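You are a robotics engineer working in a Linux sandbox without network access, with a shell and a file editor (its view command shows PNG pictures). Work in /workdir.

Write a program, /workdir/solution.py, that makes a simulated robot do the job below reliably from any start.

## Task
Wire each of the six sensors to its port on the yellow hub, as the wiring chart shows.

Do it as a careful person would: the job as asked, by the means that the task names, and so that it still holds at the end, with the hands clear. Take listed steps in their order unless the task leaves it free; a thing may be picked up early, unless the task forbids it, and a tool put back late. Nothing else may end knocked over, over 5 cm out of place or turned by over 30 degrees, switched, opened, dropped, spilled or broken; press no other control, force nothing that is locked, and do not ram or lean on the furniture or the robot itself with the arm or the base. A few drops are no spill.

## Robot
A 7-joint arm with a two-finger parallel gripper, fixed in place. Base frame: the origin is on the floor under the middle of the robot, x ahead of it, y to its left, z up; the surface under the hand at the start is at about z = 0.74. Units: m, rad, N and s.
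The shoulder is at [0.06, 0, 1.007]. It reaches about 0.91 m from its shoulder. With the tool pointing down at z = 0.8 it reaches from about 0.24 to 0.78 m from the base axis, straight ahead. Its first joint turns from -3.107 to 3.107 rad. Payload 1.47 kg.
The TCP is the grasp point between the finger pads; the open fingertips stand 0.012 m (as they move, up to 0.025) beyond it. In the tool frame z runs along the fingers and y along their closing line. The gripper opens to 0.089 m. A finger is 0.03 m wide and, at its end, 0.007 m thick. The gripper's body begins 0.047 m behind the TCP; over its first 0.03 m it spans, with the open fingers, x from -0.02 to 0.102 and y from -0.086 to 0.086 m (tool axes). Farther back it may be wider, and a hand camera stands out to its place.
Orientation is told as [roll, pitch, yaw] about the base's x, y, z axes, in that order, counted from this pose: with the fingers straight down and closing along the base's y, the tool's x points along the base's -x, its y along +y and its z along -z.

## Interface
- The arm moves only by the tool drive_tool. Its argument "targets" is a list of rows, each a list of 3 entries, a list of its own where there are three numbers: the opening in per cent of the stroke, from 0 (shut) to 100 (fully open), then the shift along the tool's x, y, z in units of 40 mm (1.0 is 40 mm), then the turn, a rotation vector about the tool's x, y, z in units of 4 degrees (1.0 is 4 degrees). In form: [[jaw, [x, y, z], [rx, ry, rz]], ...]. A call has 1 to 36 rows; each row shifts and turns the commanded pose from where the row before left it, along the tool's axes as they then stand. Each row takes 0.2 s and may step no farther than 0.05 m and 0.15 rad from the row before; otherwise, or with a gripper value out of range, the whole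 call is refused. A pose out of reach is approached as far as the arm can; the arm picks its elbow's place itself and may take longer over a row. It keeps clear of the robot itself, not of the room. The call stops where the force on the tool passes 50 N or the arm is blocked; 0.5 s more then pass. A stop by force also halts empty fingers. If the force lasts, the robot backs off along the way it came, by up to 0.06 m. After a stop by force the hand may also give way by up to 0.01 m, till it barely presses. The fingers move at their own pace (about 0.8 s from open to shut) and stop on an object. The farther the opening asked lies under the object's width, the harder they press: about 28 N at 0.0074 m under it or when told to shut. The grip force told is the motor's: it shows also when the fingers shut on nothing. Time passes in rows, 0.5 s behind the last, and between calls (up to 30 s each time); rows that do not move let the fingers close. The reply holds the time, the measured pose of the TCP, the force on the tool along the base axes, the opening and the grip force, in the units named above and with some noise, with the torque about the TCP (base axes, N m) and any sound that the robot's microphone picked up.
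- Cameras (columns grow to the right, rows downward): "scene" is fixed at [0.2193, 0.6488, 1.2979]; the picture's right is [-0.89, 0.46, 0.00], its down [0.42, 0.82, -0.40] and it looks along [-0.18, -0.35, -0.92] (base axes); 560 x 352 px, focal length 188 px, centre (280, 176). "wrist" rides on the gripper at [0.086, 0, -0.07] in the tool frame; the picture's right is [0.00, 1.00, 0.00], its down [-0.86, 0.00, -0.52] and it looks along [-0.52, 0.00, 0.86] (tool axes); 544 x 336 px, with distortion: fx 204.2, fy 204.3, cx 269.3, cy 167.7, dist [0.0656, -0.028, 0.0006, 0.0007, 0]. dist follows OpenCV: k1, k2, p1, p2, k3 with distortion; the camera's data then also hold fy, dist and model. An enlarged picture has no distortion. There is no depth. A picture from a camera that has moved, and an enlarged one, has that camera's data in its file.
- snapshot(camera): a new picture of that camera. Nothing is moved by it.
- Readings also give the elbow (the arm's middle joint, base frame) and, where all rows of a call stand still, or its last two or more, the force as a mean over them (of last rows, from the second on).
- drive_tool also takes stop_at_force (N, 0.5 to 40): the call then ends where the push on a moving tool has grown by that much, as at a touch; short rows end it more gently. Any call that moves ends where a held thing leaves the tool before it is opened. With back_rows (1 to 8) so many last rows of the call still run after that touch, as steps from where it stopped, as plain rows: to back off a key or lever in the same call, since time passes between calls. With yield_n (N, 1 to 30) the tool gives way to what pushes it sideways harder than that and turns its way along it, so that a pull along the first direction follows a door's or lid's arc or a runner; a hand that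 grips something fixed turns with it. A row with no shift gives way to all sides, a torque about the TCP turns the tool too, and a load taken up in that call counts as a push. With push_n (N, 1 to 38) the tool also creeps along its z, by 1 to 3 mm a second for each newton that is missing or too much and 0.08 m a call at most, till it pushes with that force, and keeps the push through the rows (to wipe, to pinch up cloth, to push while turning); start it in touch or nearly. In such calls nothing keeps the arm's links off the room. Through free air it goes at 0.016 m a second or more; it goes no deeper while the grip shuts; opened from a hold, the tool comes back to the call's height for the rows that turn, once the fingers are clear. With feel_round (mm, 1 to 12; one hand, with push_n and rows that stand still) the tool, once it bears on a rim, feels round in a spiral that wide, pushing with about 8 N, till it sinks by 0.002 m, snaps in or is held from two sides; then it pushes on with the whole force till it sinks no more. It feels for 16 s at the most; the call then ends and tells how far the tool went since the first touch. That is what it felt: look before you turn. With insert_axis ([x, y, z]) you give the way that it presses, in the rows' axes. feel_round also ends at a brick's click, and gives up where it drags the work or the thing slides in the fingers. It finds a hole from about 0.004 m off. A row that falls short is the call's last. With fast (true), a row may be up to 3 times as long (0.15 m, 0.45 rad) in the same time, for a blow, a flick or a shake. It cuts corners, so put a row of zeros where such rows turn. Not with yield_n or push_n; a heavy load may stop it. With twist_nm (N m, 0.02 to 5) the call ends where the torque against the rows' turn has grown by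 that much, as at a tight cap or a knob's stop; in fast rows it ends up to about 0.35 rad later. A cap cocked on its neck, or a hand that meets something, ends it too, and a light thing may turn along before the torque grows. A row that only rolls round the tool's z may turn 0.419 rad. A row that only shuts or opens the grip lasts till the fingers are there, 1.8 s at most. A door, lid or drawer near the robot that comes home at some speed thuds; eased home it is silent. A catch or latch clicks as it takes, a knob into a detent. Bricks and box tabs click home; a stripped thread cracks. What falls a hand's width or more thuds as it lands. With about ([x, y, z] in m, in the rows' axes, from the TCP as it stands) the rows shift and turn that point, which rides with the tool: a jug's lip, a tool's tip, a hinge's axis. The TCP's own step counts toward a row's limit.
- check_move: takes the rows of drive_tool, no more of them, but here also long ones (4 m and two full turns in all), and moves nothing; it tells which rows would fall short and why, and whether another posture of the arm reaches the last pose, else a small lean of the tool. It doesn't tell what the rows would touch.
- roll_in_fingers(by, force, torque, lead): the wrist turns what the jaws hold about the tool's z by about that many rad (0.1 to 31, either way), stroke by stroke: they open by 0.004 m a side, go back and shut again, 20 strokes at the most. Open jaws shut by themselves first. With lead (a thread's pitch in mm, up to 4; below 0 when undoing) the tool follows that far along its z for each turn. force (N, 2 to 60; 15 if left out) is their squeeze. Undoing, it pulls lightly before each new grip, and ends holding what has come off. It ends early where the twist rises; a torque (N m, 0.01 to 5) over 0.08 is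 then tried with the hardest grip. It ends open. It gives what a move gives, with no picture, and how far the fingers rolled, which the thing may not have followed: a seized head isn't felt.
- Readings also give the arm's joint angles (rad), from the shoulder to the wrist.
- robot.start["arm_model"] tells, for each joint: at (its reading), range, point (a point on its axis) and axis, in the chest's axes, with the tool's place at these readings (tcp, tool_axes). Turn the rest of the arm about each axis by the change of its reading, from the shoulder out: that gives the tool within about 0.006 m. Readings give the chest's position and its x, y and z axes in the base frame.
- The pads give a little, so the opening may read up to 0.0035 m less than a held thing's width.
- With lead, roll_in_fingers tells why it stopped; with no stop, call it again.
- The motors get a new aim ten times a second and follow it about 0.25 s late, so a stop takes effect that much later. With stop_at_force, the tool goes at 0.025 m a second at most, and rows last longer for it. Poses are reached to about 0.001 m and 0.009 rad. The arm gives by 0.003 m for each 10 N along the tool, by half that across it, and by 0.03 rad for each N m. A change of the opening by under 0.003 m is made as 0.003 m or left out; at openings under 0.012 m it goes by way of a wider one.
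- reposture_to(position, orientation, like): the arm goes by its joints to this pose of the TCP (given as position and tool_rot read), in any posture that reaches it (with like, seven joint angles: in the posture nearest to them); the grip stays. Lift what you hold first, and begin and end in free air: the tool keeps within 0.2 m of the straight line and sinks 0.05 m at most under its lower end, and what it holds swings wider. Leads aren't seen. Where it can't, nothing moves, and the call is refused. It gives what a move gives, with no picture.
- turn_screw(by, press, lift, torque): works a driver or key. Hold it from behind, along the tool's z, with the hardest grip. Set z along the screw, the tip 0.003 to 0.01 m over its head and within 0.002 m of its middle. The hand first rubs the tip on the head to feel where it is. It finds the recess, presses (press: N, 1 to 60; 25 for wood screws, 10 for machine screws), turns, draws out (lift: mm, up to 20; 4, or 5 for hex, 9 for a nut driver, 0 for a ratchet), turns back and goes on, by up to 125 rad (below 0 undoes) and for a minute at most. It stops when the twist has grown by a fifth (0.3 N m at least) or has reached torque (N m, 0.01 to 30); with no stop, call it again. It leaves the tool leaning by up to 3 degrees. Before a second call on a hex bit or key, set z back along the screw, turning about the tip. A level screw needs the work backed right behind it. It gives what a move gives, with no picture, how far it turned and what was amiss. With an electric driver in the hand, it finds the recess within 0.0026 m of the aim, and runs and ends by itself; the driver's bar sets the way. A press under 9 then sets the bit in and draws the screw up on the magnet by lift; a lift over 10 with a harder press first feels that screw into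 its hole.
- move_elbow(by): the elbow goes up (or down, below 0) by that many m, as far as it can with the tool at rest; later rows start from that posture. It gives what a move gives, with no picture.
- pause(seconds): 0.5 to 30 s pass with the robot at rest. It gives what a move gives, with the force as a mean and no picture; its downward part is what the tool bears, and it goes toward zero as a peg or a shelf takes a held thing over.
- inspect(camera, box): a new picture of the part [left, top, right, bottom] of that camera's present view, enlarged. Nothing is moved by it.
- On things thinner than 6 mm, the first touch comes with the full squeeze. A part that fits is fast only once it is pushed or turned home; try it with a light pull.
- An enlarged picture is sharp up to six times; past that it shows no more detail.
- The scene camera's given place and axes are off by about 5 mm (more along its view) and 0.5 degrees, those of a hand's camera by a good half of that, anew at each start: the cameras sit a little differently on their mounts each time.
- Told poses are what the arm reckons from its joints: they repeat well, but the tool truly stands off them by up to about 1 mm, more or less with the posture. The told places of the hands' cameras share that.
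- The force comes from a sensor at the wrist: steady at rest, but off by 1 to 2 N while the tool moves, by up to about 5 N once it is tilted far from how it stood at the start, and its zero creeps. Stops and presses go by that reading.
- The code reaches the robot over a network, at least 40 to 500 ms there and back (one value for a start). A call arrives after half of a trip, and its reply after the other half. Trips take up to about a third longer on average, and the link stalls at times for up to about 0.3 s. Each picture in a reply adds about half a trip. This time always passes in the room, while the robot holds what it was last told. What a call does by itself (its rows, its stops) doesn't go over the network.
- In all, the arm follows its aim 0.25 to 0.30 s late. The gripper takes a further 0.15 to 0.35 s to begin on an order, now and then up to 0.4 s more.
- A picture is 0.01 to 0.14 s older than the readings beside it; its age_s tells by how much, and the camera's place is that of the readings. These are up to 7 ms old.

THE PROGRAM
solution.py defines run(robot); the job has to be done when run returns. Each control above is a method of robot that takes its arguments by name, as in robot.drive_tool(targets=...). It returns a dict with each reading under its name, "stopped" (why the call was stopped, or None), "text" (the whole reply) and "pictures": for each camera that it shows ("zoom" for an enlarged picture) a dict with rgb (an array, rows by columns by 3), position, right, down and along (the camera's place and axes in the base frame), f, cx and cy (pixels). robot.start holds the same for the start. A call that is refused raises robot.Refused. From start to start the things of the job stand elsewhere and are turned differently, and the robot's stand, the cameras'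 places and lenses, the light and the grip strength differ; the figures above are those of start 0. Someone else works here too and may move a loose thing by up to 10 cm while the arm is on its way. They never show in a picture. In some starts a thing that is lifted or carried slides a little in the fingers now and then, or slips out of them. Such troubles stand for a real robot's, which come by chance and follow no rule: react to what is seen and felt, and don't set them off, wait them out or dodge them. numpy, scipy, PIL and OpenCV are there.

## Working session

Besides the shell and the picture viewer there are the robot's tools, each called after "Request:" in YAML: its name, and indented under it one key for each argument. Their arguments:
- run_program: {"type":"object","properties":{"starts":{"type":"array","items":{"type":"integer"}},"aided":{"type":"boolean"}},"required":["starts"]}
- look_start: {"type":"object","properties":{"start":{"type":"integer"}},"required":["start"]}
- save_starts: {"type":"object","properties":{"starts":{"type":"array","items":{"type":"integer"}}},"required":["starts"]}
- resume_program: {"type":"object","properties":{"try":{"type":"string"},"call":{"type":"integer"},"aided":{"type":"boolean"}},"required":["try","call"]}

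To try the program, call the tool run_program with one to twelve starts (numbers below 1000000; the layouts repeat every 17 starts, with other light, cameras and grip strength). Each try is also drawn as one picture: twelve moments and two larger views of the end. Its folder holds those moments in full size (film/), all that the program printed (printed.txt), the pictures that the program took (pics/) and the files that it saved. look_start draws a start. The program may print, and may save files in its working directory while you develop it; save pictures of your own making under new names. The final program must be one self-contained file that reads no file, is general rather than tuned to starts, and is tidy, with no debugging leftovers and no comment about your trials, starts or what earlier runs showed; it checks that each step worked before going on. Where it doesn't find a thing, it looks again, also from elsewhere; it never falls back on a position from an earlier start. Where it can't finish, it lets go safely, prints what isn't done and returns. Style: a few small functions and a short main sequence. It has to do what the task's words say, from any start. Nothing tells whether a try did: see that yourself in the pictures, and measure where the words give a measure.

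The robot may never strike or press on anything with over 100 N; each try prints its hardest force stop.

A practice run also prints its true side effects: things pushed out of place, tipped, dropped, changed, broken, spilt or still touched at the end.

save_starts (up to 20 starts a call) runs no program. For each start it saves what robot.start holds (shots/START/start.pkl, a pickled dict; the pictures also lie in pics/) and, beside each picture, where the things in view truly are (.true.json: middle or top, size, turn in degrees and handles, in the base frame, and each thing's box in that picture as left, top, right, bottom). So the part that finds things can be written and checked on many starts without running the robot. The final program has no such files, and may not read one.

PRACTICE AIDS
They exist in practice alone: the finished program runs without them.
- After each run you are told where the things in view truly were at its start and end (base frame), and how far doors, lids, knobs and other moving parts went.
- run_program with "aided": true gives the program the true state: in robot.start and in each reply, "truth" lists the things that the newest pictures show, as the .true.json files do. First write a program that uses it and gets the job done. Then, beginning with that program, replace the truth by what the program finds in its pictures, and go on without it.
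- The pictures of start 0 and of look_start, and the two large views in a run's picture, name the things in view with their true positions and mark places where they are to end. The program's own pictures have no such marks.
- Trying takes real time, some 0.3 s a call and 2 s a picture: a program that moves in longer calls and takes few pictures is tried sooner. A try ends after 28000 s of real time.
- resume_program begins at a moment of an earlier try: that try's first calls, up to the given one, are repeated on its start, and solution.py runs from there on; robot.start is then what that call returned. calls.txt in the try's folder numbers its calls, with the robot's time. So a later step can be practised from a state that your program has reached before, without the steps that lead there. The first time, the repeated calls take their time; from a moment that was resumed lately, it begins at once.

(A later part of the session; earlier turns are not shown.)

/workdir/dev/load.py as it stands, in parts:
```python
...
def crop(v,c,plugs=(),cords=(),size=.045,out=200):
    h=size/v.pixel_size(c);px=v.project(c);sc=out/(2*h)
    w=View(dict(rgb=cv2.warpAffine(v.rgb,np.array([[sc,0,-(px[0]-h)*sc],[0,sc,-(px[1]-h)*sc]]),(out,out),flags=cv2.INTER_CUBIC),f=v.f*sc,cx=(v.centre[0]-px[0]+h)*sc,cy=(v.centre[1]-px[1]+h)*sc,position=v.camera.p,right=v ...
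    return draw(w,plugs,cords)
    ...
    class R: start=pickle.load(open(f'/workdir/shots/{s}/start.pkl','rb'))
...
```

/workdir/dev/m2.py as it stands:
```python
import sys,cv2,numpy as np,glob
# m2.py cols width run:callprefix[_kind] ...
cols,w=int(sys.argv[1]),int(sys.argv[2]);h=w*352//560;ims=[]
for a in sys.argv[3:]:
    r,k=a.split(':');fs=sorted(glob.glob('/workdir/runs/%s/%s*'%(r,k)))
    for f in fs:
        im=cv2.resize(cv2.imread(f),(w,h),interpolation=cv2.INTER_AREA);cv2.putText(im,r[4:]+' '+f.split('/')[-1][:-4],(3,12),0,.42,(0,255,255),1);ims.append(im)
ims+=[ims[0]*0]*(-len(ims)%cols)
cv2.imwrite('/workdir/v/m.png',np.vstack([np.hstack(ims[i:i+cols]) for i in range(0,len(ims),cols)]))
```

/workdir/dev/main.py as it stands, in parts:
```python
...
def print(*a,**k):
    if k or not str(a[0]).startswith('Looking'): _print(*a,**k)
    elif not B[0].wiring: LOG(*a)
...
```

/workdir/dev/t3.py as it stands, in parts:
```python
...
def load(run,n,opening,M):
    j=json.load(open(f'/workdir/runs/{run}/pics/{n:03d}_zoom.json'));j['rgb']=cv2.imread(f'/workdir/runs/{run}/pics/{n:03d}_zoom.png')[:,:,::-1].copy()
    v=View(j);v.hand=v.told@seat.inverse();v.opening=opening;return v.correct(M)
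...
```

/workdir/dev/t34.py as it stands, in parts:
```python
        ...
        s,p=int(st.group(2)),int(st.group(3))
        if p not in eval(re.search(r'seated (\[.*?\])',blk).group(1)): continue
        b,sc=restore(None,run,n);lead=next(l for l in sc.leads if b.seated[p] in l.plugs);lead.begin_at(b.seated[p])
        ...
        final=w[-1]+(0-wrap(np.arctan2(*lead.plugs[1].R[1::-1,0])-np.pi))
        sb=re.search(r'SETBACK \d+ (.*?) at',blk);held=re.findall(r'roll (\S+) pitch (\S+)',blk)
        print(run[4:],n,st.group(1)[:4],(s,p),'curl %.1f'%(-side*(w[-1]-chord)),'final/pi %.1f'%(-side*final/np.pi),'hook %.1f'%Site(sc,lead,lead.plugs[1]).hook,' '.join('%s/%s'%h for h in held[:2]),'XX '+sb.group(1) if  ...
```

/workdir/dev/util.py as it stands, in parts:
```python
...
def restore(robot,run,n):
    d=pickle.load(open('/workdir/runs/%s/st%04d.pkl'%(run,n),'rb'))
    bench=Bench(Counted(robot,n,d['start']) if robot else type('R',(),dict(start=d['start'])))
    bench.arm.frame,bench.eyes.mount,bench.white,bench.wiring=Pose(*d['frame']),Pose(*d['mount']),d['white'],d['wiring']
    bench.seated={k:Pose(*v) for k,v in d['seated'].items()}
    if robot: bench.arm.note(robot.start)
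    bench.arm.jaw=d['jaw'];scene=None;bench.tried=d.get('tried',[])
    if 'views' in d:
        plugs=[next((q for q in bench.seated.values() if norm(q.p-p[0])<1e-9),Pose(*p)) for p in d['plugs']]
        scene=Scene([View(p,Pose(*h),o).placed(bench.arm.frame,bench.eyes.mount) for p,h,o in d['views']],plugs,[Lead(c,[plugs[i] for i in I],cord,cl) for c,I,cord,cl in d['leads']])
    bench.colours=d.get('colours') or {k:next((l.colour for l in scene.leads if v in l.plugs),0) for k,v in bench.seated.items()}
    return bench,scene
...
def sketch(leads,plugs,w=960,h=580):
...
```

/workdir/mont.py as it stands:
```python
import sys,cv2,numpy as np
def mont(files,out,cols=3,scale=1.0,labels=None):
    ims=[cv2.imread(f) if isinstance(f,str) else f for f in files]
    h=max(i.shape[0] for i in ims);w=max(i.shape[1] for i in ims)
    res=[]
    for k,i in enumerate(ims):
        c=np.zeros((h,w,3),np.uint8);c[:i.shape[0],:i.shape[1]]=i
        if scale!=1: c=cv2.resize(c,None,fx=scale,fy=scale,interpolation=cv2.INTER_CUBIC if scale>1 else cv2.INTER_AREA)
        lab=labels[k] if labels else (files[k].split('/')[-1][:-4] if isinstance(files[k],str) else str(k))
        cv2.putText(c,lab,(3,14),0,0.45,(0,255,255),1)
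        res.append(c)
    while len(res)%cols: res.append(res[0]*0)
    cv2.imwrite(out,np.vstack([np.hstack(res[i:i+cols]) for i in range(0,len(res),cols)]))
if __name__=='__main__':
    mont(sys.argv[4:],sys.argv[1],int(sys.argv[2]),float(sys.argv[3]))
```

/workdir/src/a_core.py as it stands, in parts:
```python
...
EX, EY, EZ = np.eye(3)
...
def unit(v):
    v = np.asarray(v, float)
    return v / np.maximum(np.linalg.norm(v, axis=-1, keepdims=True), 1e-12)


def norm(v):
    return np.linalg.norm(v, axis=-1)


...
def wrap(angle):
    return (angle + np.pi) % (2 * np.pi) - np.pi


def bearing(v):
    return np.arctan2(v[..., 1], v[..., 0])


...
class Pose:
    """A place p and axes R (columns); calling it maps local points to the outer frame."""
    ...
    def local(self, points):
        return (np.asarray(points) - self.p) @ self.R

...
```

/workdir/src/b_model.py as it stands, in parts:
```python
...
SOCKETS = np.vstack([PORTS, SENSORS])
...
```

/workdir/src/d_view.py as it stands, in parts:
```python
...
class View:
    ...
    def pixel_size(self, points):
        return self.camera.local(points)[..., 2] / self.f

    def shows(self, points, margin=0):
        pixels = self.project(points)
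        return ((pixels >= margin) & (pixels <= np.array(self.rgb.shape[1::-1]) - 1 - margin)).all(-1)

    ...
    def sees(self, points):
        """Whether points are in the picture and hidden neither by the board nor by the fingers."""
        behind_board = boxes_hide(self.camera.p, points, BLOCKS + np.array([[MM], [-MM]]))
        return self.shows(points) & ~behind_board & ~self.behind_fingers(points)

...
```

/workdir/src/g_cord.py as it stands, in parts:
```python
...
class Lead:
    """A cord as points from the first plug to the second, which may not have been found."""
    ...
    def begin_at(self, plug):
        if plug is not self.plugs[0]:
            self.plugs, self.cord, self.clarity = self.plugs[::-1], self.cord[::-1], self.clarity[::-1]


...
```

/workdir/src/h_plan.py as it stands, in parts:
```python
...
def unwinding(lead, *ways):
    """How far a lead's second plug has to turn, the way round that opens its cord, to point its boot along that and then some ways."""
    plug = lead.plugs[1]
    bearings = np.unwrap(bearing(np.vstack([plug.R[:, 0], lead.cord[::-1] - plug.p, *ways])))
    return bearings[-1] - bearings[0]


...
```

```bash
cd /workdir; for s in 24 26 27 28; do echo "## $s"; grep -A1 " home " runs/030_start$s/log.txt | grep -v '^--' | grep -v "call" | paste - - | cut -c1-200 | tail -16; done
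```

```text
## 24
 home 2163 6	  cap False -0.3:0 5.6:0 11.0:-0(-0,0|-0.1,0.1) 13.7:3(-0,0|0.7,1.3) 13.8:10 13.9:15 13.9:23 14.0:29 13.6:9
 home 2176 7	  cap False -0.3:0 5.2:0 10.0:0(-0,-0|-0.0,-0.3) 13.6:3(-1,-0|0.3,-0.4) 13.5:11 13.6:17 13.6:24 13.8:31 13.9:7
 home 2189 8	  cap False -0.7:0 5.7:-0 10.4:-0(-0,0|-0.1,0.0) 12.4:4(-0,0|1.7,1.0) 13.7:9 14.0:15 14.0:21 14.1:28 14.2:34 13.2:12
 home 2203 0	  cap False -0.2:0 5.3:0 10.6:0(0,-0|-0.2,-0.5) 13.6:3(0,0|0.8,0.5) 13.8:11 13.8:18 14.0:26 14.0:32 13.7:7
 home 2216 1	  cap False -0.5:0 5.0:-0 10.5:0(0,-0|-0.2,-0.3) 12.9:3(1,0|1.2,0.5) 13.8:9 13.9:15 13.9:22 14.0:28 14.0:35 13.0:12
 home 2230 2	  cap False 0.1:0 5.0:0 10.9:0(0,0|0.0,-0.2) 13.2:4(-0,0|0.6,0.4) 13.4:10 13.5:19 14.0:25 14.0:33 13.8:7
 home 2243 3	  cap False -0.2:0 5.0:1 9.3:0(0,0|-0.6,0.4) 13.9:2(-0,0|0.5,-0.2) 14.1:10 13.7:18 14.0:25 14.0:32 13.8:7
 home 2256 4	  cap False -0.3:0 5.3:0 10.4:0(-0,-0|0.0,-0.1) 13.2:4(0,-0|1.7,0.3) 14.0:10 14.1:16 14.1:23 14.2:30 13.6:10
 home 2269 5	  cap False -0.8:0 4.6:-0 10.1:0(-0,0|0.1,0.1) 12.8:3(-1,0|1.0,-0.1) 14.0:8 14.0:16 14.1:23 14.1:31 13.5:7
 home 2282 9	  cap False 0.1:0 4.7:0 10.2:-0(0,0|0.4,0.3) 14.1:2(0,-0|0.7,0.2) 14.1:9 13.8:18 13.8:25 13.9:32 13.8:7
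 home 2295 10	  cap False -0.5:0 4.9:0 10.7:0(0,-0|-0.3,0.0) 13.7:3(-0,-0|0.6,-0.2) 13.7:9 13.7:17 14.1:24 14.2:30 14.0:8
 home 2308 11	  cap False -0.3:0 4.9:0 10.3:0(0,0|-0.3,0.5) 13.8:2(-0,0|0.6,-0.2) 14.0:10 14.0:17 13.8:24 13.8:30 13.9:8
 home 2441 0	  cap False -0.5:0 5.3:0 10.3:-0(0,0|-0.5,0.2) 11.6:5(-1,-0|1.0,0.0) 13.5:10 13.7:19 13.8:27 13.7:34 13.8:5
 home 2686 1	  cap False 0.2:0 5.2:-0 9.7:0(-0,0|0.9,-0.1) 12.0:5(-1,0|0.6,-0.2) 13.5:10 13.5:18 13.5:25 13.5:32 13.9:7
 home 2959 3	  cap False -0.2:0 5.5:-0 10.2:-0(0,-0|-0.3,0.5) 13.4:2(-1,0|0.5,-0.1) 14.0:8 14.0:17 14.0:24 14.1:31 13.8:7
 home 3024 3	  cap False -0.2:0 4.4:0 9.4:0(0,0|-0.2,0.8) 13.8:3(-0,1|0.5,-0.5) 13.9:10 14.0:18 14.0:25 14.2:33 13.5:8
## 26
 home 68 3	 home 1460 6
  cap False -0.2:0 4.7:0 10.2:0(0,0|-0.4,0.3) 13.2:3(-1,-1|0.1,-0.6) 13.1:11 13.0:17 13.1:24 13.2:30 13.0:8	 home 1473 7
  cap False 0.0:0 4.8:-0 10.1:0(-0,-0|-0.4,-0.4) 13.1:3(-1,-0|0.5,-0.4) 13.1:11 12.9:18 12.9:25 13.0:32 13.2:6	 home 1486 8
  cap False -0.0:0 5.6:0 10.2:0(0,-0|0.2,0.5) 12.9:5(-2,0|0.1,0.4) 12.8:11 12.8:20 12.9:27 13.1:35 13.2:7	 home 1499 0
  cap False -0.9:0 5.8:0 10.3:-0(0,0|-0.2,0.0) 12.2:5(-1,1|0.8,0.6) 13.1:10 13.1:20 13.0:27 13.1:35 12.9:7	 home 1512 1
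  cap False 0.4:0 4.8:0 9.9:0(0,-0|-0.2,-0.3) 12.6:4(-0,-0|1.2,-0.1) 13.2:10 13.2:18 13.3:26 13.4:34 12.8:7	 home 1525 2
  cap False -0.4:0 4.6:-0 10.0:-0(-1,-0|-0.2,0.0) 13.2:3(-0,-0|1.6,0.4) 13.5:11 13.5:19 13.6:26 13.6:33 12.8:8	 home 1538 3
  cap False -0.5:0 5.7:0 10.9:-0(-0,0|0.5,0.4) 12.5:4(0,-1|1.4,-0.6) 13.1:11 13.2:18 13.3:27 13.3:33 12.6:8	 home 1551 4
  cap False -0.5:0 5.3:-0 10.6:0(-0,0|0.0,0.4) 12.1:4(-1,-1|0.7,-0.8) 12.9:12 13.0:19 13.0:27 13.1:35 13.1:7	 home 1564 5
  cap False -0.2:0 5.0:0 10.1:0(0,0|-0.6,-0.2) 13.0:4(-0,0|0.9,0.2) 13.2:12 13.4:20 13.4:28 13.4:36 13.2:6	 home 1577 9
  cap False 0.3:0 4.9:0 9.7:0(-0,-0|-0.0,0.1) 13.4:5(-1,-0|0.2,0.1) 13.1:13 12.9:20 12.9:28 13.2:35 13.0:7	 home 1590 10
  cap False -0.9:0 4.9:0 10.4:0(-0,-0|0.8,0.2) 13.0:3(-0,0|0.4,-0.4) 13.1:12 13.3:19 13.3:27 13.4:35 13.1:6	 home 1603 11
  cap False -0.0:0 4.4:0 10.1:0(-0,0|-0.2,-0.1) 13.0:3(-1,0|0.8,-0.2) 13.1:11 13.2:19 13.2:26 13.6:33 13.1:7	
## 27
 home 1153 8	 home 1629 9
 home 1695 6	  cap False -0.0:0 4.9:-0 10.3:-0(-0,-0|-0.2,0.3) 13.3:4(-1,-0|0.3,0.3) 13.2:11 13.2:18 13.3:25 13.3:32 13.4:7
 home 1708 7	  cap False 0.1:0 5.1:-0 10.2:0(-0,0|-0.0,0.0) 12.8:3(-0,0|0.9,0.2) 13.2:10 13.3:18 13.3:24 13.2:32 13.0:8
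 home 1721 8	  cap False 0.5:0 4.6:-0 10.0:-0(0,-0|1.1,-0.2) 13.2:1(1,0|-0.4,-0.1) 13.2:12 13.1:20 13.1:28 13.2:35 13.2:7
 home 1734 0	  cap False -0.7:0 5.1:-0 10.2:-0(-0,-0|-0.4,0.5) 12.5:5(-1,0|0.7,0.7) 12.8:12 13.0:20 13.3:28 13.2:5
 home 1746 1	  cap False -0.1:0 4.5:-0 10.0:0(0,0|-0.1,-0.6) 13.1:3(-0,-0|0.7,0.7) 13.2:12 13.2:20 13.3:28 13.2:4
 home 1758 2	  cap False 0.9:0 4.0:-0 9.9:0(0,0|0.2,-0.2) 12.8:3(1,-0|0.4,-0.1) 13.0:11 13.4:19 13.4:27 13.4:35 13.2:6
 home 1771 3	  cap False -0.9:0 5.0:0 10.5:0(-0,-0|-0.3,0.0) 13.3:4(-1,-0|0.7,0.0) 13.5:12 13.5:20 13.5:28 13.3:35 13.2:7
 home 1784 4	  cap False 0.1:0 4.6:0 10.0:0(-0,0|0.2,-0.4) 12.5:4(-1,0|0.0,0.2) 13.1:12 13.2:20 13.2:27 13.3:35 13.1:5
 home 1797 5	  cap False -0.5:0 5.3:-0 9.6:-0(-0,-0|0.2,0.1) 12.6:3(-0,0|0.7,0.1) 13.3:10 13.4:19 13.4:27 13.6:34 13.2:6
 home 1810 9	  cap False -0.4:0 5.3:0 10.0:0(-0,-0|0.6,-0.5) 10.1:7(1,1|1.8,-0.3) 10.3:14 11.0:19 11.8:25 11.5:32 11.3:11
 home 1823 10	  cap False 0.1:0 5.0:0 10.0:0(-0,-0|-0.2,-0.6) 12.2:4(-0,-1|0.8,-0.1) 13.5:10 13.6:17 13.6:24 13.6:31 13.2:9
 home 1836 11	  cap False -0.3:0 5.2:0 10.5:0(-0,-0|0.2,0.3) 13.3:4(-1,1|0.9,-0.3) 13.4:10 13.4:17 13.5:24 13.6:32 13.4:6
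## 28
 home 965 8	 home 1283 6
  cap False -0.7:0 6.0:0 10.8:0(0,-0|-0.7,0.0) 13.3:4(-1,0|0.6,0.7) 13.3:12 13.4:20 13.5:28 13.6:37 12.8:6	 home 1296 7
  cap False -0.0:0 4.8:0 9.9:0(0,0|1.2,0.3) 13.1:4(-0,1|-0.5,0.3) 13.0:13 12.8:22 12.9:30 13.3:3	 home 1308 8
  cap False 0.1:0 4.3:0 9.8:-0(-0,0|-0.7,0.0) 13.0:2(1,1|0.5,0.1) 13.1:12 13.0:22 13.6:30 13.1:4	 home 1320 0
  cap False -0.3:0 6.0:-0 10.3:-0(0,-0|0.3,-0.6) 13.3:5(-1,-0|0.3,0.0) 13.2:14 12.9:26 13.1:35 13.1:1	 home 1332 1
  cap False -0.1:0 4.3:-0 9.6:-0(-0,0|0.2,0.4) 12.2:6(-1,1|1.3,0.4) 13.1:13 13.2:23 13.3:31 12.7:4	 home 1344 2
  cap False 0.4:0 5.1:0 9.3:0(0,-0|-0.0,-0.1) 12.6:4(-0,-1|0.9,-0.2) 13.4:14 13.4:22 13.1:34 13.1:1	 home 1356 3
  cap False 0.3:0 5.4:0 9.9:0(-0,-0|0.4,0.1) 12.6:6(-1,1|0.5,0.8) 13.1:14 13.2:24 13.3:34 13.1:1	 home 1368 4
  cap False -0.8:0 5.2:-0 10.7:-0(-0,0|-0.4,0.5) 13.1:4(-1,1|1.2,0.1) 13.1:13 13.2:23 13.3:32 13.0:4	 home 1380 5
  cap False 0.0:0 5.0:-0 10.2:-0(-0,0|0.0,0.4) 11.6:5(-0,1|1.7,0.5) 12.6:13 13.1:22 13.2:31 12.9:4	 home 1392 9
  cap False 0.4:0 4.8:0 9.1:0(0,-0|-0.4,-0.6) 13.0:4(-1,1|0.6,-0.1) 13.0:14 13.1:22 13.1:32 13.1:3	 home 1404 10
  cap False 0.0:0 5.7:0 10.1:0(0,-0|-0.2,0.0) 12.8:6(-1,0|0.5,-0.5) 12.8:14 12.8:23 12.7:31 13.0:3	 home 1416 11
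  cap False 0.0:0 5.0:0 10.3:-0(-0,0|0.3,0.3) 13.1:4(-1,1|0.2,-0.3) 13.2:12 13.0:20 13.0:28 13.0:35 12.8:7	
```

```bash
cd /workdir; for s in 23 24 25 26 27 28; do echo "## $s"; grep -n "press\|  cap\| push \| home \|heard" runs/030_start$s/log.txt | cut -d: -f2- | awk '/ push /{p=$0} /  press/{print p, $0} /  cap True/{print} / home /{h=$0} /  cap False/{if(n++<0)print h,$0}' | grep -v "press True" | cut -c1-220; done; grep -B8 -A4 "home 1629" runs/030_start27/log.txt | cut -c1-220
```

```text
## 23
## 24
## 25
## 26
 push 54 socket 3 heading -0.15   press False -0.2:0 4.2:2 6.7:6(-1,1|0.2,-0.2) 9.0:13(-4,1|0.2,-0.3) 10.0:20 11.3:26 11.0:-0
  cap True 0.1:0 4.5:0 9.4:2(0,0|0.6,-0.4) 9.4:10(-1,0|0.9,0.1) 12.9:13 13.1:1
## 27
 push 1127 socket 8 heading -0.45   press False -0.3:0 3.7:3 4.6:10(-3,1|0.2,2.3) 6.0:15(-6,5|-0.5,4.3) 8.2:19 9.6:24 8.2:9
 push 1127 socket 8 heading -0.45   press False -0.8:0 2.8:4 5.5:9(-3,1|-0.3,1.0) 6.8:16(-6,2|0.7,2.0) 7.4:21 7.6:3
  cap True -0.1:0 4.4:0 10.0:0(0,-0|0.2,-0.5) 10.2:8(-1,-1|1.3,0.3) 13.3:9 13.4:2
 push 1615 socket 9 heading -0.90   press False 0.1:0 4.3:1 6.5:5(1,1|0.5,0.6) 8.7:11(-1,3|1.1,1.3) 9.4:18 15.2:18 14.9:0
  cap True -0.9:0 5.3:-0 10.2:1(0,-0|0.3,-0.4) 10.4:8(0,-0|1.6,0.3) 10.6:15 11.4:23 10.7:6
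## 28
 push 952 socket 8 heading 0.00   press False 0.1:0 3.9:2 5.9:9(-5,-1|-0.3,0.2) 8.1:14(-7,-1|0.3,0.8) 9.1:21 9.0:0
  cap True -0.8:0 5.3:-0 8.8:2(-1,-0|0.3,-0.4) 8.8:10(-2,-1|1.3,0.7) 13.8:10 13.5:3
  down 1609 F [ 1.3  0.1 -0.3] open 8.1 depth [ 9.9 12. ]
  held 1611 found 0.73 tip moved [ 1.4  0.9 -2.4] roll -1.58 pitch -0.11 x 24.0 depth [8.5 9.8] open 8.1
 roll 1611 wall [20, -169] roll -1.58
 push 1615 socket 9 heading -0.90
  held 1617 found 0.80 tip moved [-0.7  0.8  1.5] roll -0.03 pitch -0.16 x 24.7 depth [7.1 9. ] open 8.1
  held 1619 found 0.80 tip moved [ 0.1  0.4 -0.1] roll -0.04 pitch -0.16 x 24.9 depth [7.2 9.1] open 8.1
  press False 0.1:0 4.3:1 6.5:5(1,1|0.5,0.6) 8.7:11(-1,3|1.1,1.3) 9.4:18 15.2:18 14.9:0
  held 1627 found 0.79 tip moved [ 1.  -3.8 -4.1] roll 0.07 pitch -0.12 x 24.5 depth [11.1 12.6] open 7.6
 home 1629 9
   call 1638  ['heard: snap'] [ 0.9  1.2 23.6] open 0.0000
  cap True -0.9:0 5.3:-0 10.2:1(0,-0|0.3,-0.4) 10.4:8(0,-0|1.6,0.3) 10.6:15 11.4:23 10.7:6
 home 1695 6
  cap False -0.0:0 4.9:-0 10.3:-0(-0,-0|-0.2,0.3) 13.3:4(-1,-0|0.3,0.3) 13.2:11 13.2:18 13.3:25 13.3:32 13.4:7
```

```bash
cd /workdir; grep -h "press True" runs/030_start2[3-8]/log.txt | sed 's/([^)]*)//g' | cut -c14-120 | head -70
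```

```text
0.2:0 3.7:2 6.0:8 7.8:12 9.7:17 15.4:17 15.4:0
0.2:0 3.8:3 5.6:8 8.0:13 12.6:13 12.4:3
-0.6:0 4.4:2 6.1:8 8.4:13 14.3:12 14.5:1
-0.3:0 4.2:2 6.3:8 8.5:12 13.7:14 13.8:-2
-0.9:0 4.0:3 6.8:8 8.2:14 13.3:15 13.3:0
-0.1:0 3.3:6 4.8:10 7.2:15 12.3:14 12.4:2
-0.1:0 3.4:3 5.6:8 7.8:13 13.8:11 13.7:1
0.1:0 3.8:4 5.6:9 7.9:13 13.3:12 13.3:2
-0.4:0 4.1:3 6.6:8 8.2:13 9.5:18 14.4:19 14.3:2
0.3:0 3.9:3 6.3:8 7.7:14 12.3:16 12.2:0
-0.1:0 3.5:4 5.2:9 7.8:14 12.8:15 12.3:-1
-0.3:0 4.8:2 6.1:8 8.2:14 13.5:13 13.5:0
1.0:0 4.6:0 6.9:5 9.1:9 10.3:14 15.1:13 15.2:3
-0.7:0 4.7:1 6.6:7 7.7:11 9.0:18 15.1:15 15.0:3
0.5:0 3.1:3 5.2:8 7.4:12 12.1:13 12.1:2
0.0:0 4.5:1 6.9:5 9.1:11 9.6:17 15.8:17 15.7:2
0.1:0 4.8:-0 7.6:4 9.1:10 10.0:17 17.1:14 17.0:3
-0.0:0 3.8:2 6.0:7 8.1:12 12.7:12 12.8:3
0.5:0 4.1:2 5.9:7 8.2:13 12.4:14 12.3:1
0.3:0 3.4:2 5.4:9 7.9:12 12.3:11 12.5:2
0.3:0 3.9:3 5.7:7 7.6:11 12.8:12 12.8:2
0.5:0 3.5:3 5.7:7 7.3:11 12.8:11 12.9:3
-0.1:0 5.1:2 7.0:5 9.0:12 14.6:9 14.5:4
-0.2:0 3.3:3 5.5:8 7.4:12 8.1:17 13.0:17 13.0:3
-0.4:0 3.4:3 5.5:8 7.2:12 12.6:12 12.6:3
0.0:0 3.4:2 4.9:7 7.4:13 12.0:13 12.1:3
-0.6:0 4.1:2 6.9:9 8.7:16 12.7:17 12.6:-1
-0.4:0 4.1:3 5.7:8 7.8:12 9.1:17 14.0:18 13.9:3
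0.4:0 4.1:1 6.4:7 8.8:12 9.5:18 13.2:20 13.5:2
0.3:0 3.8:2 5.9:9 8.1:13 12.6:15 12.5:1
-0.1:0 3.6:2 6.6:9 8.2:15 10.9:17 12.8:22 12.8:1
0.7:0 3.4:2 5.7:7 7.8:11 12.6:10 12.8:3
-0.1:0 3.6:3 6.4:8 7.7:14 12.5:15 12.4:1
-1.0:0 3.9:3 5.8:8 11.6:6 11.5:0
-0.4:0 3.7:3 5.0:10 7.5:14 11.7:15 11.7:2
-0.1:0 4.0:3 5.5:9 7.6:11 12.6:11 12.6:1
0.1:0 4.0:3 5.6:9 7.9:14 13.0:14 13.0:1
-0.7:0 4.4:2 7.3:8 9.1:14 13.6:14 13.6:1
-0.1:0 2.9:4 4.8:9 6.7:12 12.1:13 12.0:2
0.2:0 4.5:2 6.4:8 8.4:12 14.5:12 14.2:0
-0.0:0 4.1:2 5.9:9 8.0:13 12.5:13 12.6:2
0.1:0 3.8:3 6.5:9 11.1:8 11.3:0
0.3:0 3.6:3 5.9:7 8.1:11 8.6:17 14.9:17 14.8:3
-0.3:0 5.1:-0 6.6:6 9.0:12 13.8:12 13.8:2
-0.2:0 4.2:2 6.1:9 8.6:12 9.3:18 14.9:18 14.7:2
0.6:0 3.7:3 6.4:8 8.2:15 12.1:18 12.1:-2
0.1:0 3.8:2 6.7:7 8.0:12 12.9:13 12.8:0
0.4:0 4.4:2 6.3:8 8.2:12 13.1:12 13.1:1
0.1:0 3.1:3 4.9:8 7.0:13 11.9:14 12.0:1
0.0:0 3.8:3 6.7:9 8.0:14 12.3:16 12.3:-1
0.2:0 4.3:2 6.6:7 8.9:12 13.7:12 13.8:2
0.5:0 4.2:2 6.1:8 8.5:12 13.4:13 13.3:-0
0.1:0 3.6:2 5.7:9 8.0:14 12.5:14 12.4:1
0.2:0 3.5:2 6.1:6 7.4:12 12.0:11 11.9:1
-0.3:0 5.0:1 7.4:7 9.3:12 14.1:12 14.1:2
-0.3:0 4.6:2 6.5:8 8.7:14 13.6:14 13.6:0
-0.2:0 4.0:2 6.2:9 8.7:13 12.9:15 13.2:-1
0.2:0 3.9:2 7.0:8 8.7:18 15.0:12 15.2:-4
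0.8:0 3.6:1 6.0:7 8.4:12 13.0:15 13.0:0
0.3:0 3.8:3 5.8:9 8.3:13 13.1:14 13.0:-0
-0.9:0 3.7:4 5.3:8 7.4:12 12.5:12 12.4:2
0.7:0 4.8:1 6.9:7 8.4:13 9.7:19 15.3:20 15.2:-2
0.7:0 4.4:1 6.1:7 8.5:11 9.4:17 14.3:18 14.3:2
-1.1:0 4.7:3 6.3:8 9.1:14 13.5:15 13.4:1
0.2:0 4.2:1 6.1:7 8.4:11 9.0:18 14.2:16 14.3:3
-0.6:0 4.4:3 7.0:7 8.5:13 13.4:14 13.4:0
0.2:0 3.8:3 6.3:9 8.7:13 12.9:13 13.1:0
0.0:0 3.5:2 6.3:7 7.7:13 12.1:13 12.0:2
```

```bash
cd /workdir; cat dev/show.py; ls runs/030_start27/st*.pkl | tail -2; ls runs/030_start27 | grep -v "^st\|^sk" | tail -22; cat runs/030_start27/printed.txt | tail -5; cat dev/t35.py
```

```text
# usage: show.py run call x y [n] [size]  -> sketch + crops round a place
exec(open('/workdir/dev/load.py').read());_crop=crop;exec(open('/workdir/dev/util.py').read())
def panel(run,n,c,k=3,size=.13,out=380):
    b,sc=restore(None,run,n);c=np.array(c,float)
    ims=[cv2.resize(sketch(sc.leads,sc.plugs),(out*960//580,out),interpolation=cv2.INTER_AREA)]
    for v in views_of(sc.views,c,k): ims.append(crop(v,c,sc.plugs,[l.cord for l in sc.leads],size,out))
    ims+=[np.zeros((out,out,3),np.uint8)]*(k+1-len(ims))
    cv2.putText(ims[0],'%s %d'%(run,n),(3,14),0,.5,(0,255,255))
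    return np.hstack(ims)
if __name__=='__main__':
    rows=[]
    for a in sys.argv[1:]:
        a=a.split(',');rows.append(panel(a[0],int(a[1]),[float(a[2]),float(a[3]),.02],3,float(a[4]) if len(a)>4 else .13))
    cv2.imwrite('v/m.png',np.vstack(rows))
runs/030_start27/st1598.pkl
runs/030_start27/st1901.pkl
d1430_hang.jpg
d1464_take.jpg
d1468_ran.jpg
d1497_take.jpg
d1499_hang.jpg
d1534_take.jpg
d1536_held.jpg
d1539_last.jpg
d1540_fail.jpg
d1541_fail.jpg
d1609_take.jpg
d1611_held.jpg
d1617_held.jpg
d1619_held.jpg
d1627_held.jpg
d1902_done.jpg
film
film.png
log.txt
pics
printed.txt
solution.py
All six sensors are wired.
seated 12 steps 27 t 2893 real 3347
exec(open('/workdir/dev/load.py').read());exec(open('/workdir/dev/util.py').read())
import glob
zs=[]
for f in sorted(glob.glob('runs/027_*/st*.pkl'))[::2]+['runs/027_start17/st0396.pkl','runs/027_start17/st1108.pkl','runs/027_start20/st1274.pkl','runs/027_start20/st1367.pkl','runs/027_start20/st0350.pkl','runs/027_start18/st1108.pkl']:
    run,n=f.split('/')[1],int(f[-8:-4]);b,sc=restore(None,run,n)
    for s,plug in b.seated.items():
        seen,others=views_of(sc.views,plug.p),[o for o in b.seated.values() if o is not plug]
        if len(seen)>=2:
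            z=(refine_plug(plug,seen,others)[0].p[2]-plug.p[2])*1e3;zs.append(z)
            if abs(z)>1.1: print(run,n,s,'%.1f'%z,len(seen))
    for p in sc.plugs:
        if p not in b.seated.values() and norm(SOCKETS-p(PIN_TIP)).min()<.015: print('  loose',run,n,norm(SOCKETS-p(PIN_TIP)).argmin(),'%.1f'%((p.p[2]-.072)*1e3),p.R[:,2].round(2))
print(len(zs),np.mean(zs),np.std(zs))
```

```bash
cd /workdir; cat > dev/t40.py <<'E'
# raw crops round seated plugs: run,call,socket ...
exec(open('/workdir/dev/load.py').read());_crop=crop;exec(open('/workdir/dev/util.py').read())
rows=[]
for a in sys.argv[1:]:
    run,n,s=a.split(',');b,sc=restore(None,run,int(n));c=SOCKETS[int(s)]+[0,0,.015]
    vs=[v for v in sc.views if v.shows(c,20) and v.sees(c)]
    vs=sorted(vs,key=lambda v:v.pixel_size(c))[:8]
    vs=sorted(vs,key=lambda v:unit(v.camera.p-c)[2])[:4]
    rows.append(np.hstack([crop(v,c,[],[],.09,300) for v in vs]+[np.zeros((300,300,3),np.uint8)]*(4-len(vs))))
cv2.imwrite('v/m.png',np.vstack(rows))
E
python3 dev/t40.py 030_start27,1901,9 030_start25,2980,2 030_start25,2980,4; grep -n "UNSEAT" runs/030_start25/log.txt
```

```text
(no output)
```

View /workdir/v/m.png

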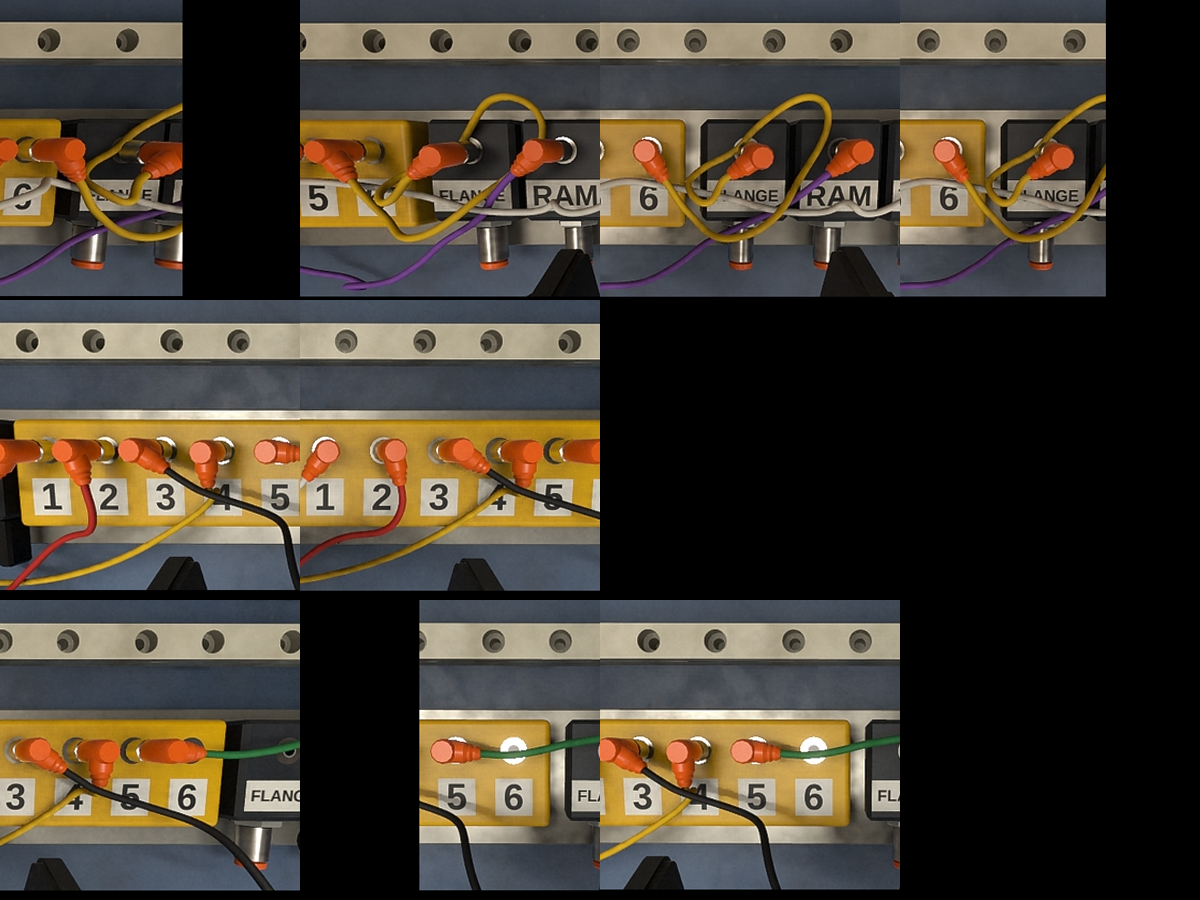

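```bash
cd /workdir; sed -n '/== call 1213/,/== call 1360/p' runs/030_start25/log.txt | cut -c1-170; sed -n '/== call 2248/,/== call 2489/p' runs/030_start25/log.txt | cut -c1-170; python3 dev/m2.py 3 560 030_start25:sk1213 030_start25:sk1292 030_start25:sk2248 030_start25:sk2308 030_start25:sk2367 030_start25:sk2425 030_start25:sk2489 030_start25:sk2549 030_start25:sk2980
```

```text
== call 1213 t=2511 real 2718 seated [1, 2, 3, 4, 6, 7, 10] views 14 plugs 9 g2:0.85 y2:0.65 b2:0.63 r2:0.64 w1:0.74
 step plug_in (11, 4) 0.4
 take green plug w8 roll -1.66 cost 0.4 at [-203, -185, 27] z [ 0.06 -0.19 -0.98]
  colours [-0.8 -0.8  0.4  1.2 -0.9 -0.8]
  down 1222 F [ 0.1 -1.4 -0.3] open 8.0 depth [6.3 1.8]
  held 1224 found 0.71 tip moved [-1.   1.1 -0.2] roll -1.53 pitch 0.38 x 24.0 depth [7.1 2.6] open 8.0
 roll 1224 wall [20, -289] roll -1.53
 push 1228 socket 11 heading -0.45
  held 1230 found 0.80 tip moved [-7.8 -0.6  3.4] roll -0.02 pitch 0.15 x 24.5 depth [6.9 5.1] open 8.0
  held 1232 found 0.78 tip moved [-0.2 -0.7 -0.1] roll -0.01 pitch 0.14 x 24.7 depth [7.1 5.5] open 8.0
   call 1236  ['heard: snap'] [-2.4  1.2  6.4] open 0.0080
  press True -1.0:0 3.9:3 5.8:8(-3,3|-0.1,0.1) 11.6:6(-2,2|0.2,0.2) 11.5:0
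== call 1292 t=2648 real 2843 seated [1, 2, 3, 4, 6, 7, 10, 11] views 32 plugs 12 w2:0.85 r2:0.77 g2:0.78 p2:0.80 y2:0.69 b2:0.58
 step lay_plug () 7.5
 take white plug w14 roll 0.39 cost 0.5 at [117, -38, 27] z [ 0.  0. -1.]
  colours [-0.5  0.   0.2 -0.5 -0.5 -0.5]
  down 1304 F [-0.2 -1.1 -0.3] open 14.0 depth [16.7 28.6]
 land 1306 [140, 204, 0] -> [117, -108, 45]
== call 1360 t=2799 real 2967 seated [1, 2, 3, 4, 6, 7, 10, 11] views 32 plugs 12 w2:0.84 r2:0.76 g2:0.77 y2:0.70 p2:0.80 b2:0.54
== call 2248 t=4745 real 4673 seated [0, 1, 2, 3, 4, 6, 7, 8, 10, 11] views 32 plugs 12 g2:0.79 r2:0.71 p2:0.81 y2:0.63 b2:0.56 w2:0.58
 step pull_aside () 0.8
 take green cord 6 cost 0.8 at [0, -105, 81] z [ 0.  0. -1.]
  down 2254 F [-0.2 -0.7 -0.4] open 3.2 depth [14.2 14.1]
   call 2255 stopped in row 1: the force on the tool  [] [-0.3  0.7 -2.2] open 0.0032
== call 2308 t=4833 real 4732 seated [0, 1, 2, 3, 4, 6, 7, 8, 10, 11] views 32 plugs 12 g2:0.77 r2:0.71 p2:0.78 y2:0.64 b2:0.58 w2:0.59
 step pull_aside () 1.7
 take green cord 52 cost 1.7 at [4, -137, 79] z [ 0.  0. -1.]
  down 2314 F [-0.6 -1.2 -0.5] open 3.5 depth [6.8 6.8]
   call 2315 stopped in row 2: the force on the tool  [] [-0.8  1.6 -2.4] open 0.0035
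== call 2367 t=4923 real 4789 seated [0, 1, 2, 3, 4, 6, 7, 8, 10, 11] views 32 plugs 12 g2:0.77 r2:0.73 y2:0.64 p2:0.75 b2:0.60 w2:0.46
 step pull_aside () 2.4
 take green cord 4 cost 2.4 at [-1, -95, 88] z [ 0.  0. -1.]
  down 2373 F [-0.3 -0.8 -0.4] open 3.2 depth [14.2 14.2]
   call 2374 stopped in row 1: the force on the tool  [] [ 0.   0.2 -2.5] open 0.0032
== call 2425 t=5008 real 4846 seated [0, 1, 2, 3, 4, 6, 7, 8, 10, 11] views 32 plugs 12 g2:0.78 r2:0.72 p2:0.76 y2:0.64 b2:0.54 w2:0.52
 step pull_aside () 2.9
 take green cord 18 cost 2.9 at [-4, -162, 80] z [ 0.  0. -1.]
  down 2431 F [-0.8 -0.8 -0.5] open 3.2 depth [6.3 6.3]
   call 2432 stopped in row 2: the force on the tool  [] [-1.   1.  -2.2] open 0.0032
== call 2489 t=5102 real 4909 seated [0, 1, 2, 3, 4, 6, 7, 8, 10, 11] views 32 plugs 12 g2:0.78 r2:0.72 y2:0.62 p2:0.75 b2:0.60 w2:0.56
```

View /workdir/v/m.png

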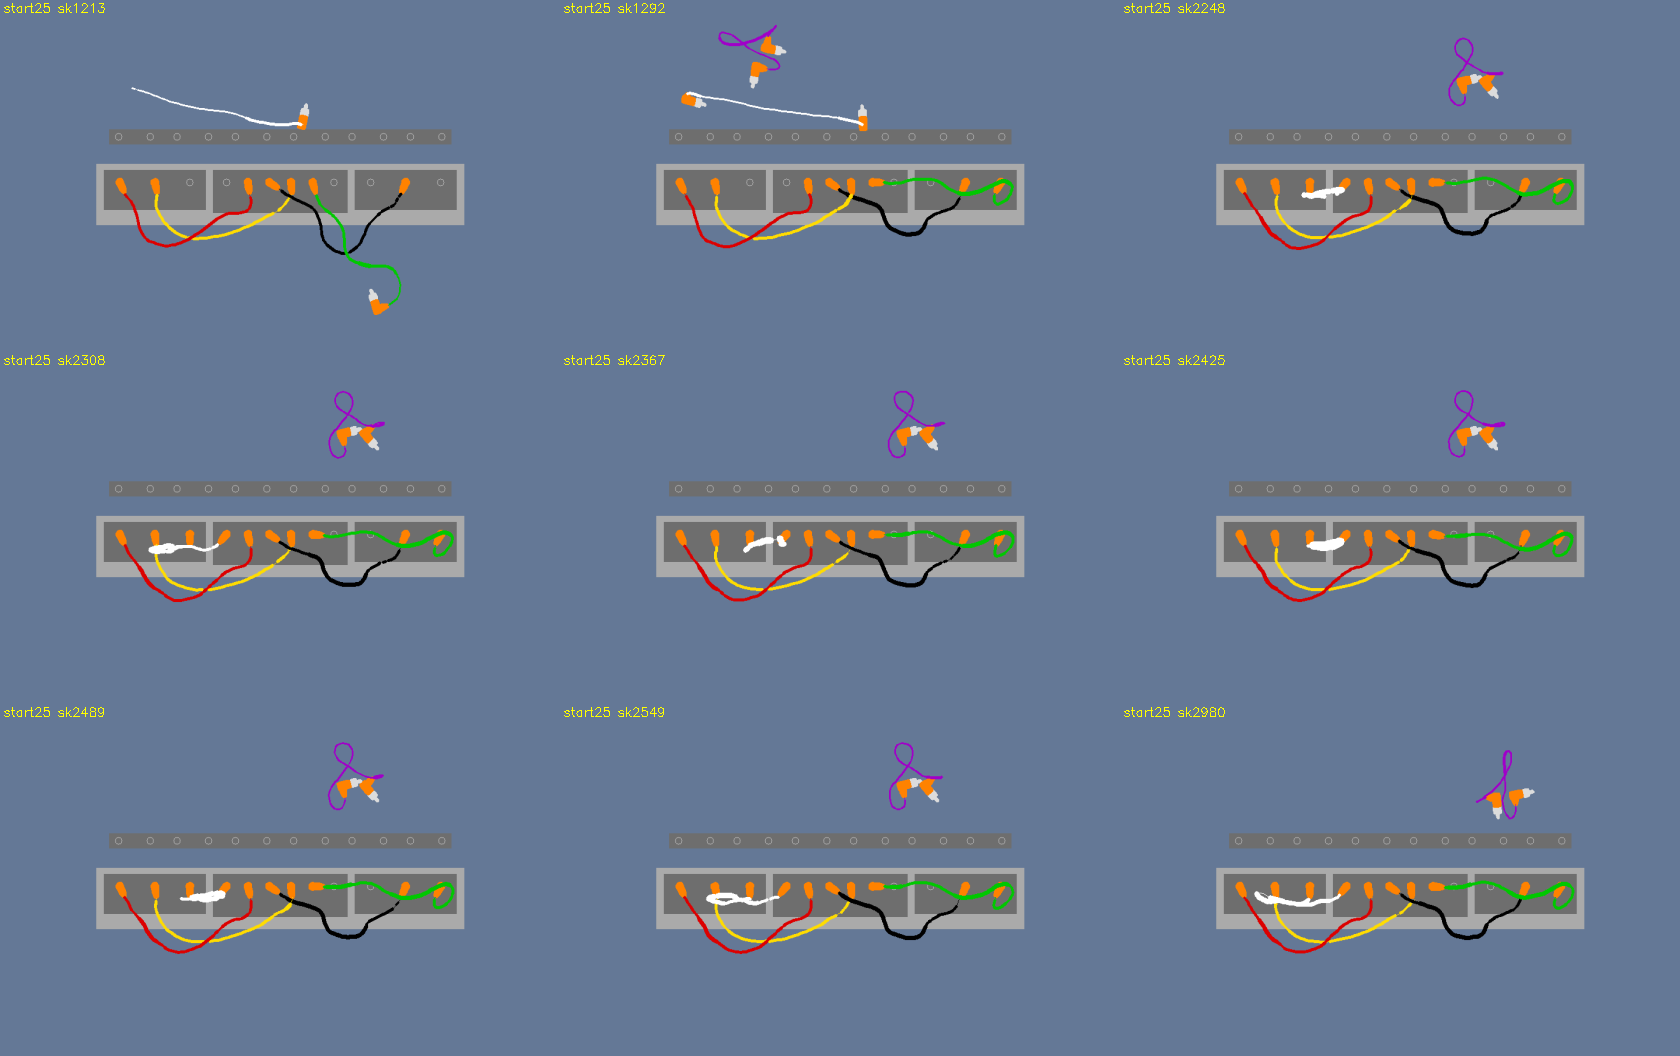

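```bash
cd /workdir; cat dev/load.py; cat > dev/t41.py <<'E'
exec(open('/workdir/dev/load.py').read());exec(open('/workdir/dev/util.py').read())
import re,glob
tiles=[]
for d in sorted(glob.glob('runs/027_*')+glob.glob('runs/030_*')):
    run=d[5:];L=open(d+'/log.txt').read().split('== call')[1:]
    for b,nxt in zip(L,L[1:]+['']):
        st=re.search(r' step plug_in \((\d+), (\d+)\)',b);tk=re.search(r' take (\w+) plug',b)
        if not st or not tk: continue
        s,p=int(st.group(1)),int(st.group(2));seated=eval(re.search(r'seated (\[.*?\])',b).group(1))
        if p not in seated: continue
        n=int(b.split()[0]);D=pickle.load(open('%s/st%04d.pkl'%(d,n),'rb'));plugs=[Pose(*q) for q in D['plugs']]
        ls=[Lead(c,[plugs[i] for i in I],cord,cl) for c,I,cord,cl in D['leads']]
        a=next(q for q in plugs if norm(q.p-D['seated'][p][0])<1e-9);lead=next(l for l in ls if a in l.plugs);lead.begin_at(a)
        if len(lead.plugs)<2: continue
        sh=Pose(*D['frame']).local([0.06,0,1]);out=lambda q:bearing(q-sh)
        pl=lead.plugs[1];need=unwinding(lead,a.p-SOCKETS[s],-EX)
        can=wrap(np.pi-out(SOCKETS[s])-np.pi)+out(SOCKETS[s])-wrap(bearing(pl.R[:,0])-out(pl.p)-np.pi)-out(pl.p)
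        sb=re.search(r'SETBACK \d+ (.*?) at',b);res='XX '+sb.group(1) if sb else 'ok'
        if not sb:
            m=int(nxt.split()[0]) if nxt and s in eval(re.search(r'seated (\[.*?\])',nxt).group(1)) else int(sorted(glob.glob(d+'/st*.pkl'))[-1][-8:-4])
            E=pickle.load(open('%s/st%04d.pkl'%(d,m),'rb'));P2=[Pose(*q) for q in E['plugs']]
            l2=[Lead(c,[P2[i] for i in I],cord,cl) for c,I,cord,cl in E['leads'] if c==lead.colour]
            if l2:
                c=l2[0].cord;res+=' zmax %.0f xmin %.0f xmax %.0f'%(c[:,2].max()*1e3,c[:,0].min()*1e3,c[:,0].max()*1e3)
                y=(SOCKETS[s,1]+SOCKETS[p,1])/2;im=sketch(l2,l2[0].plugs);u=int(480-y*1000);im=im[230:470,max(0,u-170):max(0,u-170)+340]
                im=cv2.resize(im,(204,144),interpolation=cv2.INTER_AREA);cv2.putText(im,'%s %d %s'%(run[-2:],n,'WRONG' if abs(need-can)>3 else ''),(2,12),0,.4,(0,255,255));tiles.append((abs(need-can)>3,s in(8,9,0,5),im))
        if abs(need-can)>3: print(run[4:],n,s,'need %.1f can %.1f'%(need,can),res)
        else: print('right',res[:2],file=open('/tmp/r.txt','a'))
T=[t[2] for t in sorted(tiles,key=lambda t:t[:2])];T+=[T[0]*0]*(-len(T)%8)
cv2.imwrite('v/m.png',np.vstack([np.hstack(T[i:i+8]) for i in range(0,len(T),8)]))
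E
rm -f /tmp/r.txt; python3 dev/t41.py; sort /tmp/r.txt | uniq -c
```

```text
import glob,pickle,sys,time
sys.path.insert(0,'/workdir')
from mont import mont
for _f in sorted(glob.glob('/workdir/src/[a-y]_*.py')): exec(compile(open(_f).read(),_f,'exec'))
np.set_printoptions(precision=4,suppress=True,linewidth=170)
def dataset(s):
    d=pickle.load(open(f'/workdir/runs/0{13 if s<9 else 14}_start{s}/log.pkl','rb'))
    M=Pose(*d['mount']);B=Pose(*d['board']);mk=lambda L:[View(p,Pose(*h),o).placed(B,M) for p,h,o in L]
    return mk(d['views'])[:-1],Pose(*d['board']),[B.inverse()@Pose(*p) for p in d['plugs']],mk(d['chart'])
def draw(view,plugs=(),cords=(),scale=1.0,pts=None):
    im=cv2.resize(view.rgb[:,:,::-1],None,fx=scale,fy=scale,interpolation=cv2.INTER_CUBIC)
    F=lambda P:np.round(((view.project(P)+.5)*scale-.5)*16).astype(np.int32)
    for k,p in enumerate(plugs):
        if not view.shows(p.p,-30): continue
        for part in (BODY,BOOT,COLLAR,PIN):
            cv2.polylines(im,[cv2.convexHull(F(p(plug_skin((part,),0.001))))],True,(0,255,0) if part in(BODY,BOOT) else (255,255,0),1,cv2.LINE_AA,4) if False else cv2.polylines(im,[cv2.convexHull(F(p(plug_skin((part,),0.001))))],True,(0,255,0) if part[1][0,1]<0.0061 and part is not PIN else (255,255,0),1,cv2.LINE_AA,4)
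        cv2.putText(im,str(k),tuple((F(p.p)//16).tolist()),0,.4,(255,255,255))
    for c in cords:
        cv2.polylines(im,[F(c)],False,(255,255,0),1,cv2.LINE_AA,4)
    if pts is not None:
        for q in F(pts): cv2.circle(im,tuple(q.tolist()),16,(255,0,255),-1,cv2.LINE_AA,4)
    return im
def truth_match(p,T):
    c=p([0.0065,0,-0.01375]);T=[t for t in T if 'plug' in t['name']]
    t=min(T,key=lambda t:norm(c-t['centre']))
    return (c-t['centre'])*1e3,t['tilt'],np.degrees(np.arccos(p.R[2,2]))
def crop(v,c,plugs=(),cords=(),size=.045,out=200):
    h=size/v.pixel_size(c);px=v.project(c);sc=out/(2*h)
    w=View(dict(rgb=cv2.warpAffine(v.rgb,np.array([[sc,0,-(px[0]-h)*sc],[0,sc,-(px[1]-h)*sc]]),(out,out),flags=cv2.INTER_CUBIC),f=v.f*sc,cx=(v.centre[0]-px[0]+h)*sc,cy=(v.centre[1]-px[1]+h)*sc,position=v.camera.p,right=v.camera.R[:,0],down=v.camera.R[:,1],along=v.camera.R[:,2]))
    return draw(w,plugs,cords)
def scene_of(s):
    V,B,PL,C=dataset(s)
    leads=[Lead(c,[Pose(*p) for p in ps],cord,cl) for c,ps,cord,cl in pickle.load(open(f'/workdir/dev/leads{s}.pkl','rb'))]
    class R: start=pickle.load(open(f'/workdir/shots/{s}/start.pkl','rb'))
    arm=Arm(R);arm.frame=B
    return arm,Scene(V,[p for l in leads for p in l.plugs],sorted(leads,key=lambda l:l.colour))
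start17 1108 8 need -4.6 can 1.7 XX the plug has turned in the fingers
start17 1196 8 need -4.6 can 1.7 ok zmax 79 xmin -122 xmax -16
start18 94 7 need -5.9 can 0.4 XX the plug is not well in the hand
start19 1157 6 need -6.2 can 0.1 ok zmax 83 xmin -76 xmax -16
start20 387 10 need 3.7 can -2.6 ok zmax 138 xmin -37 xmax -9
start22 852 7 need -4.3 can 2.0 ok zmax 72 xmin -78 xmax -18
start22 1127 6 need -3.9 can 2.4 ok zmax 217 xmin -24 xmax -8
start23 347 10 need 5.2 can -1.1 ok zmax 99 xmin -66 xmax -20
start23 2184 9 need 4.9 can -1.3 XX the plug has turned in the fingers
start23 2815 9 need 6.6 can 0.3 ok zmax 160 xmin -54 xmax -5
start25 1213 11 need 4.4 can -1.9 ok zmax 94 xmin -36 xmax 5
start27 773 11 need 4.5 can -1.8 ok zmax 140 xmin -30 xmax -13
start28 1085 9 need 3.7 can -2.6 XX the cord caught
     17 right XX
     49 right ok
```

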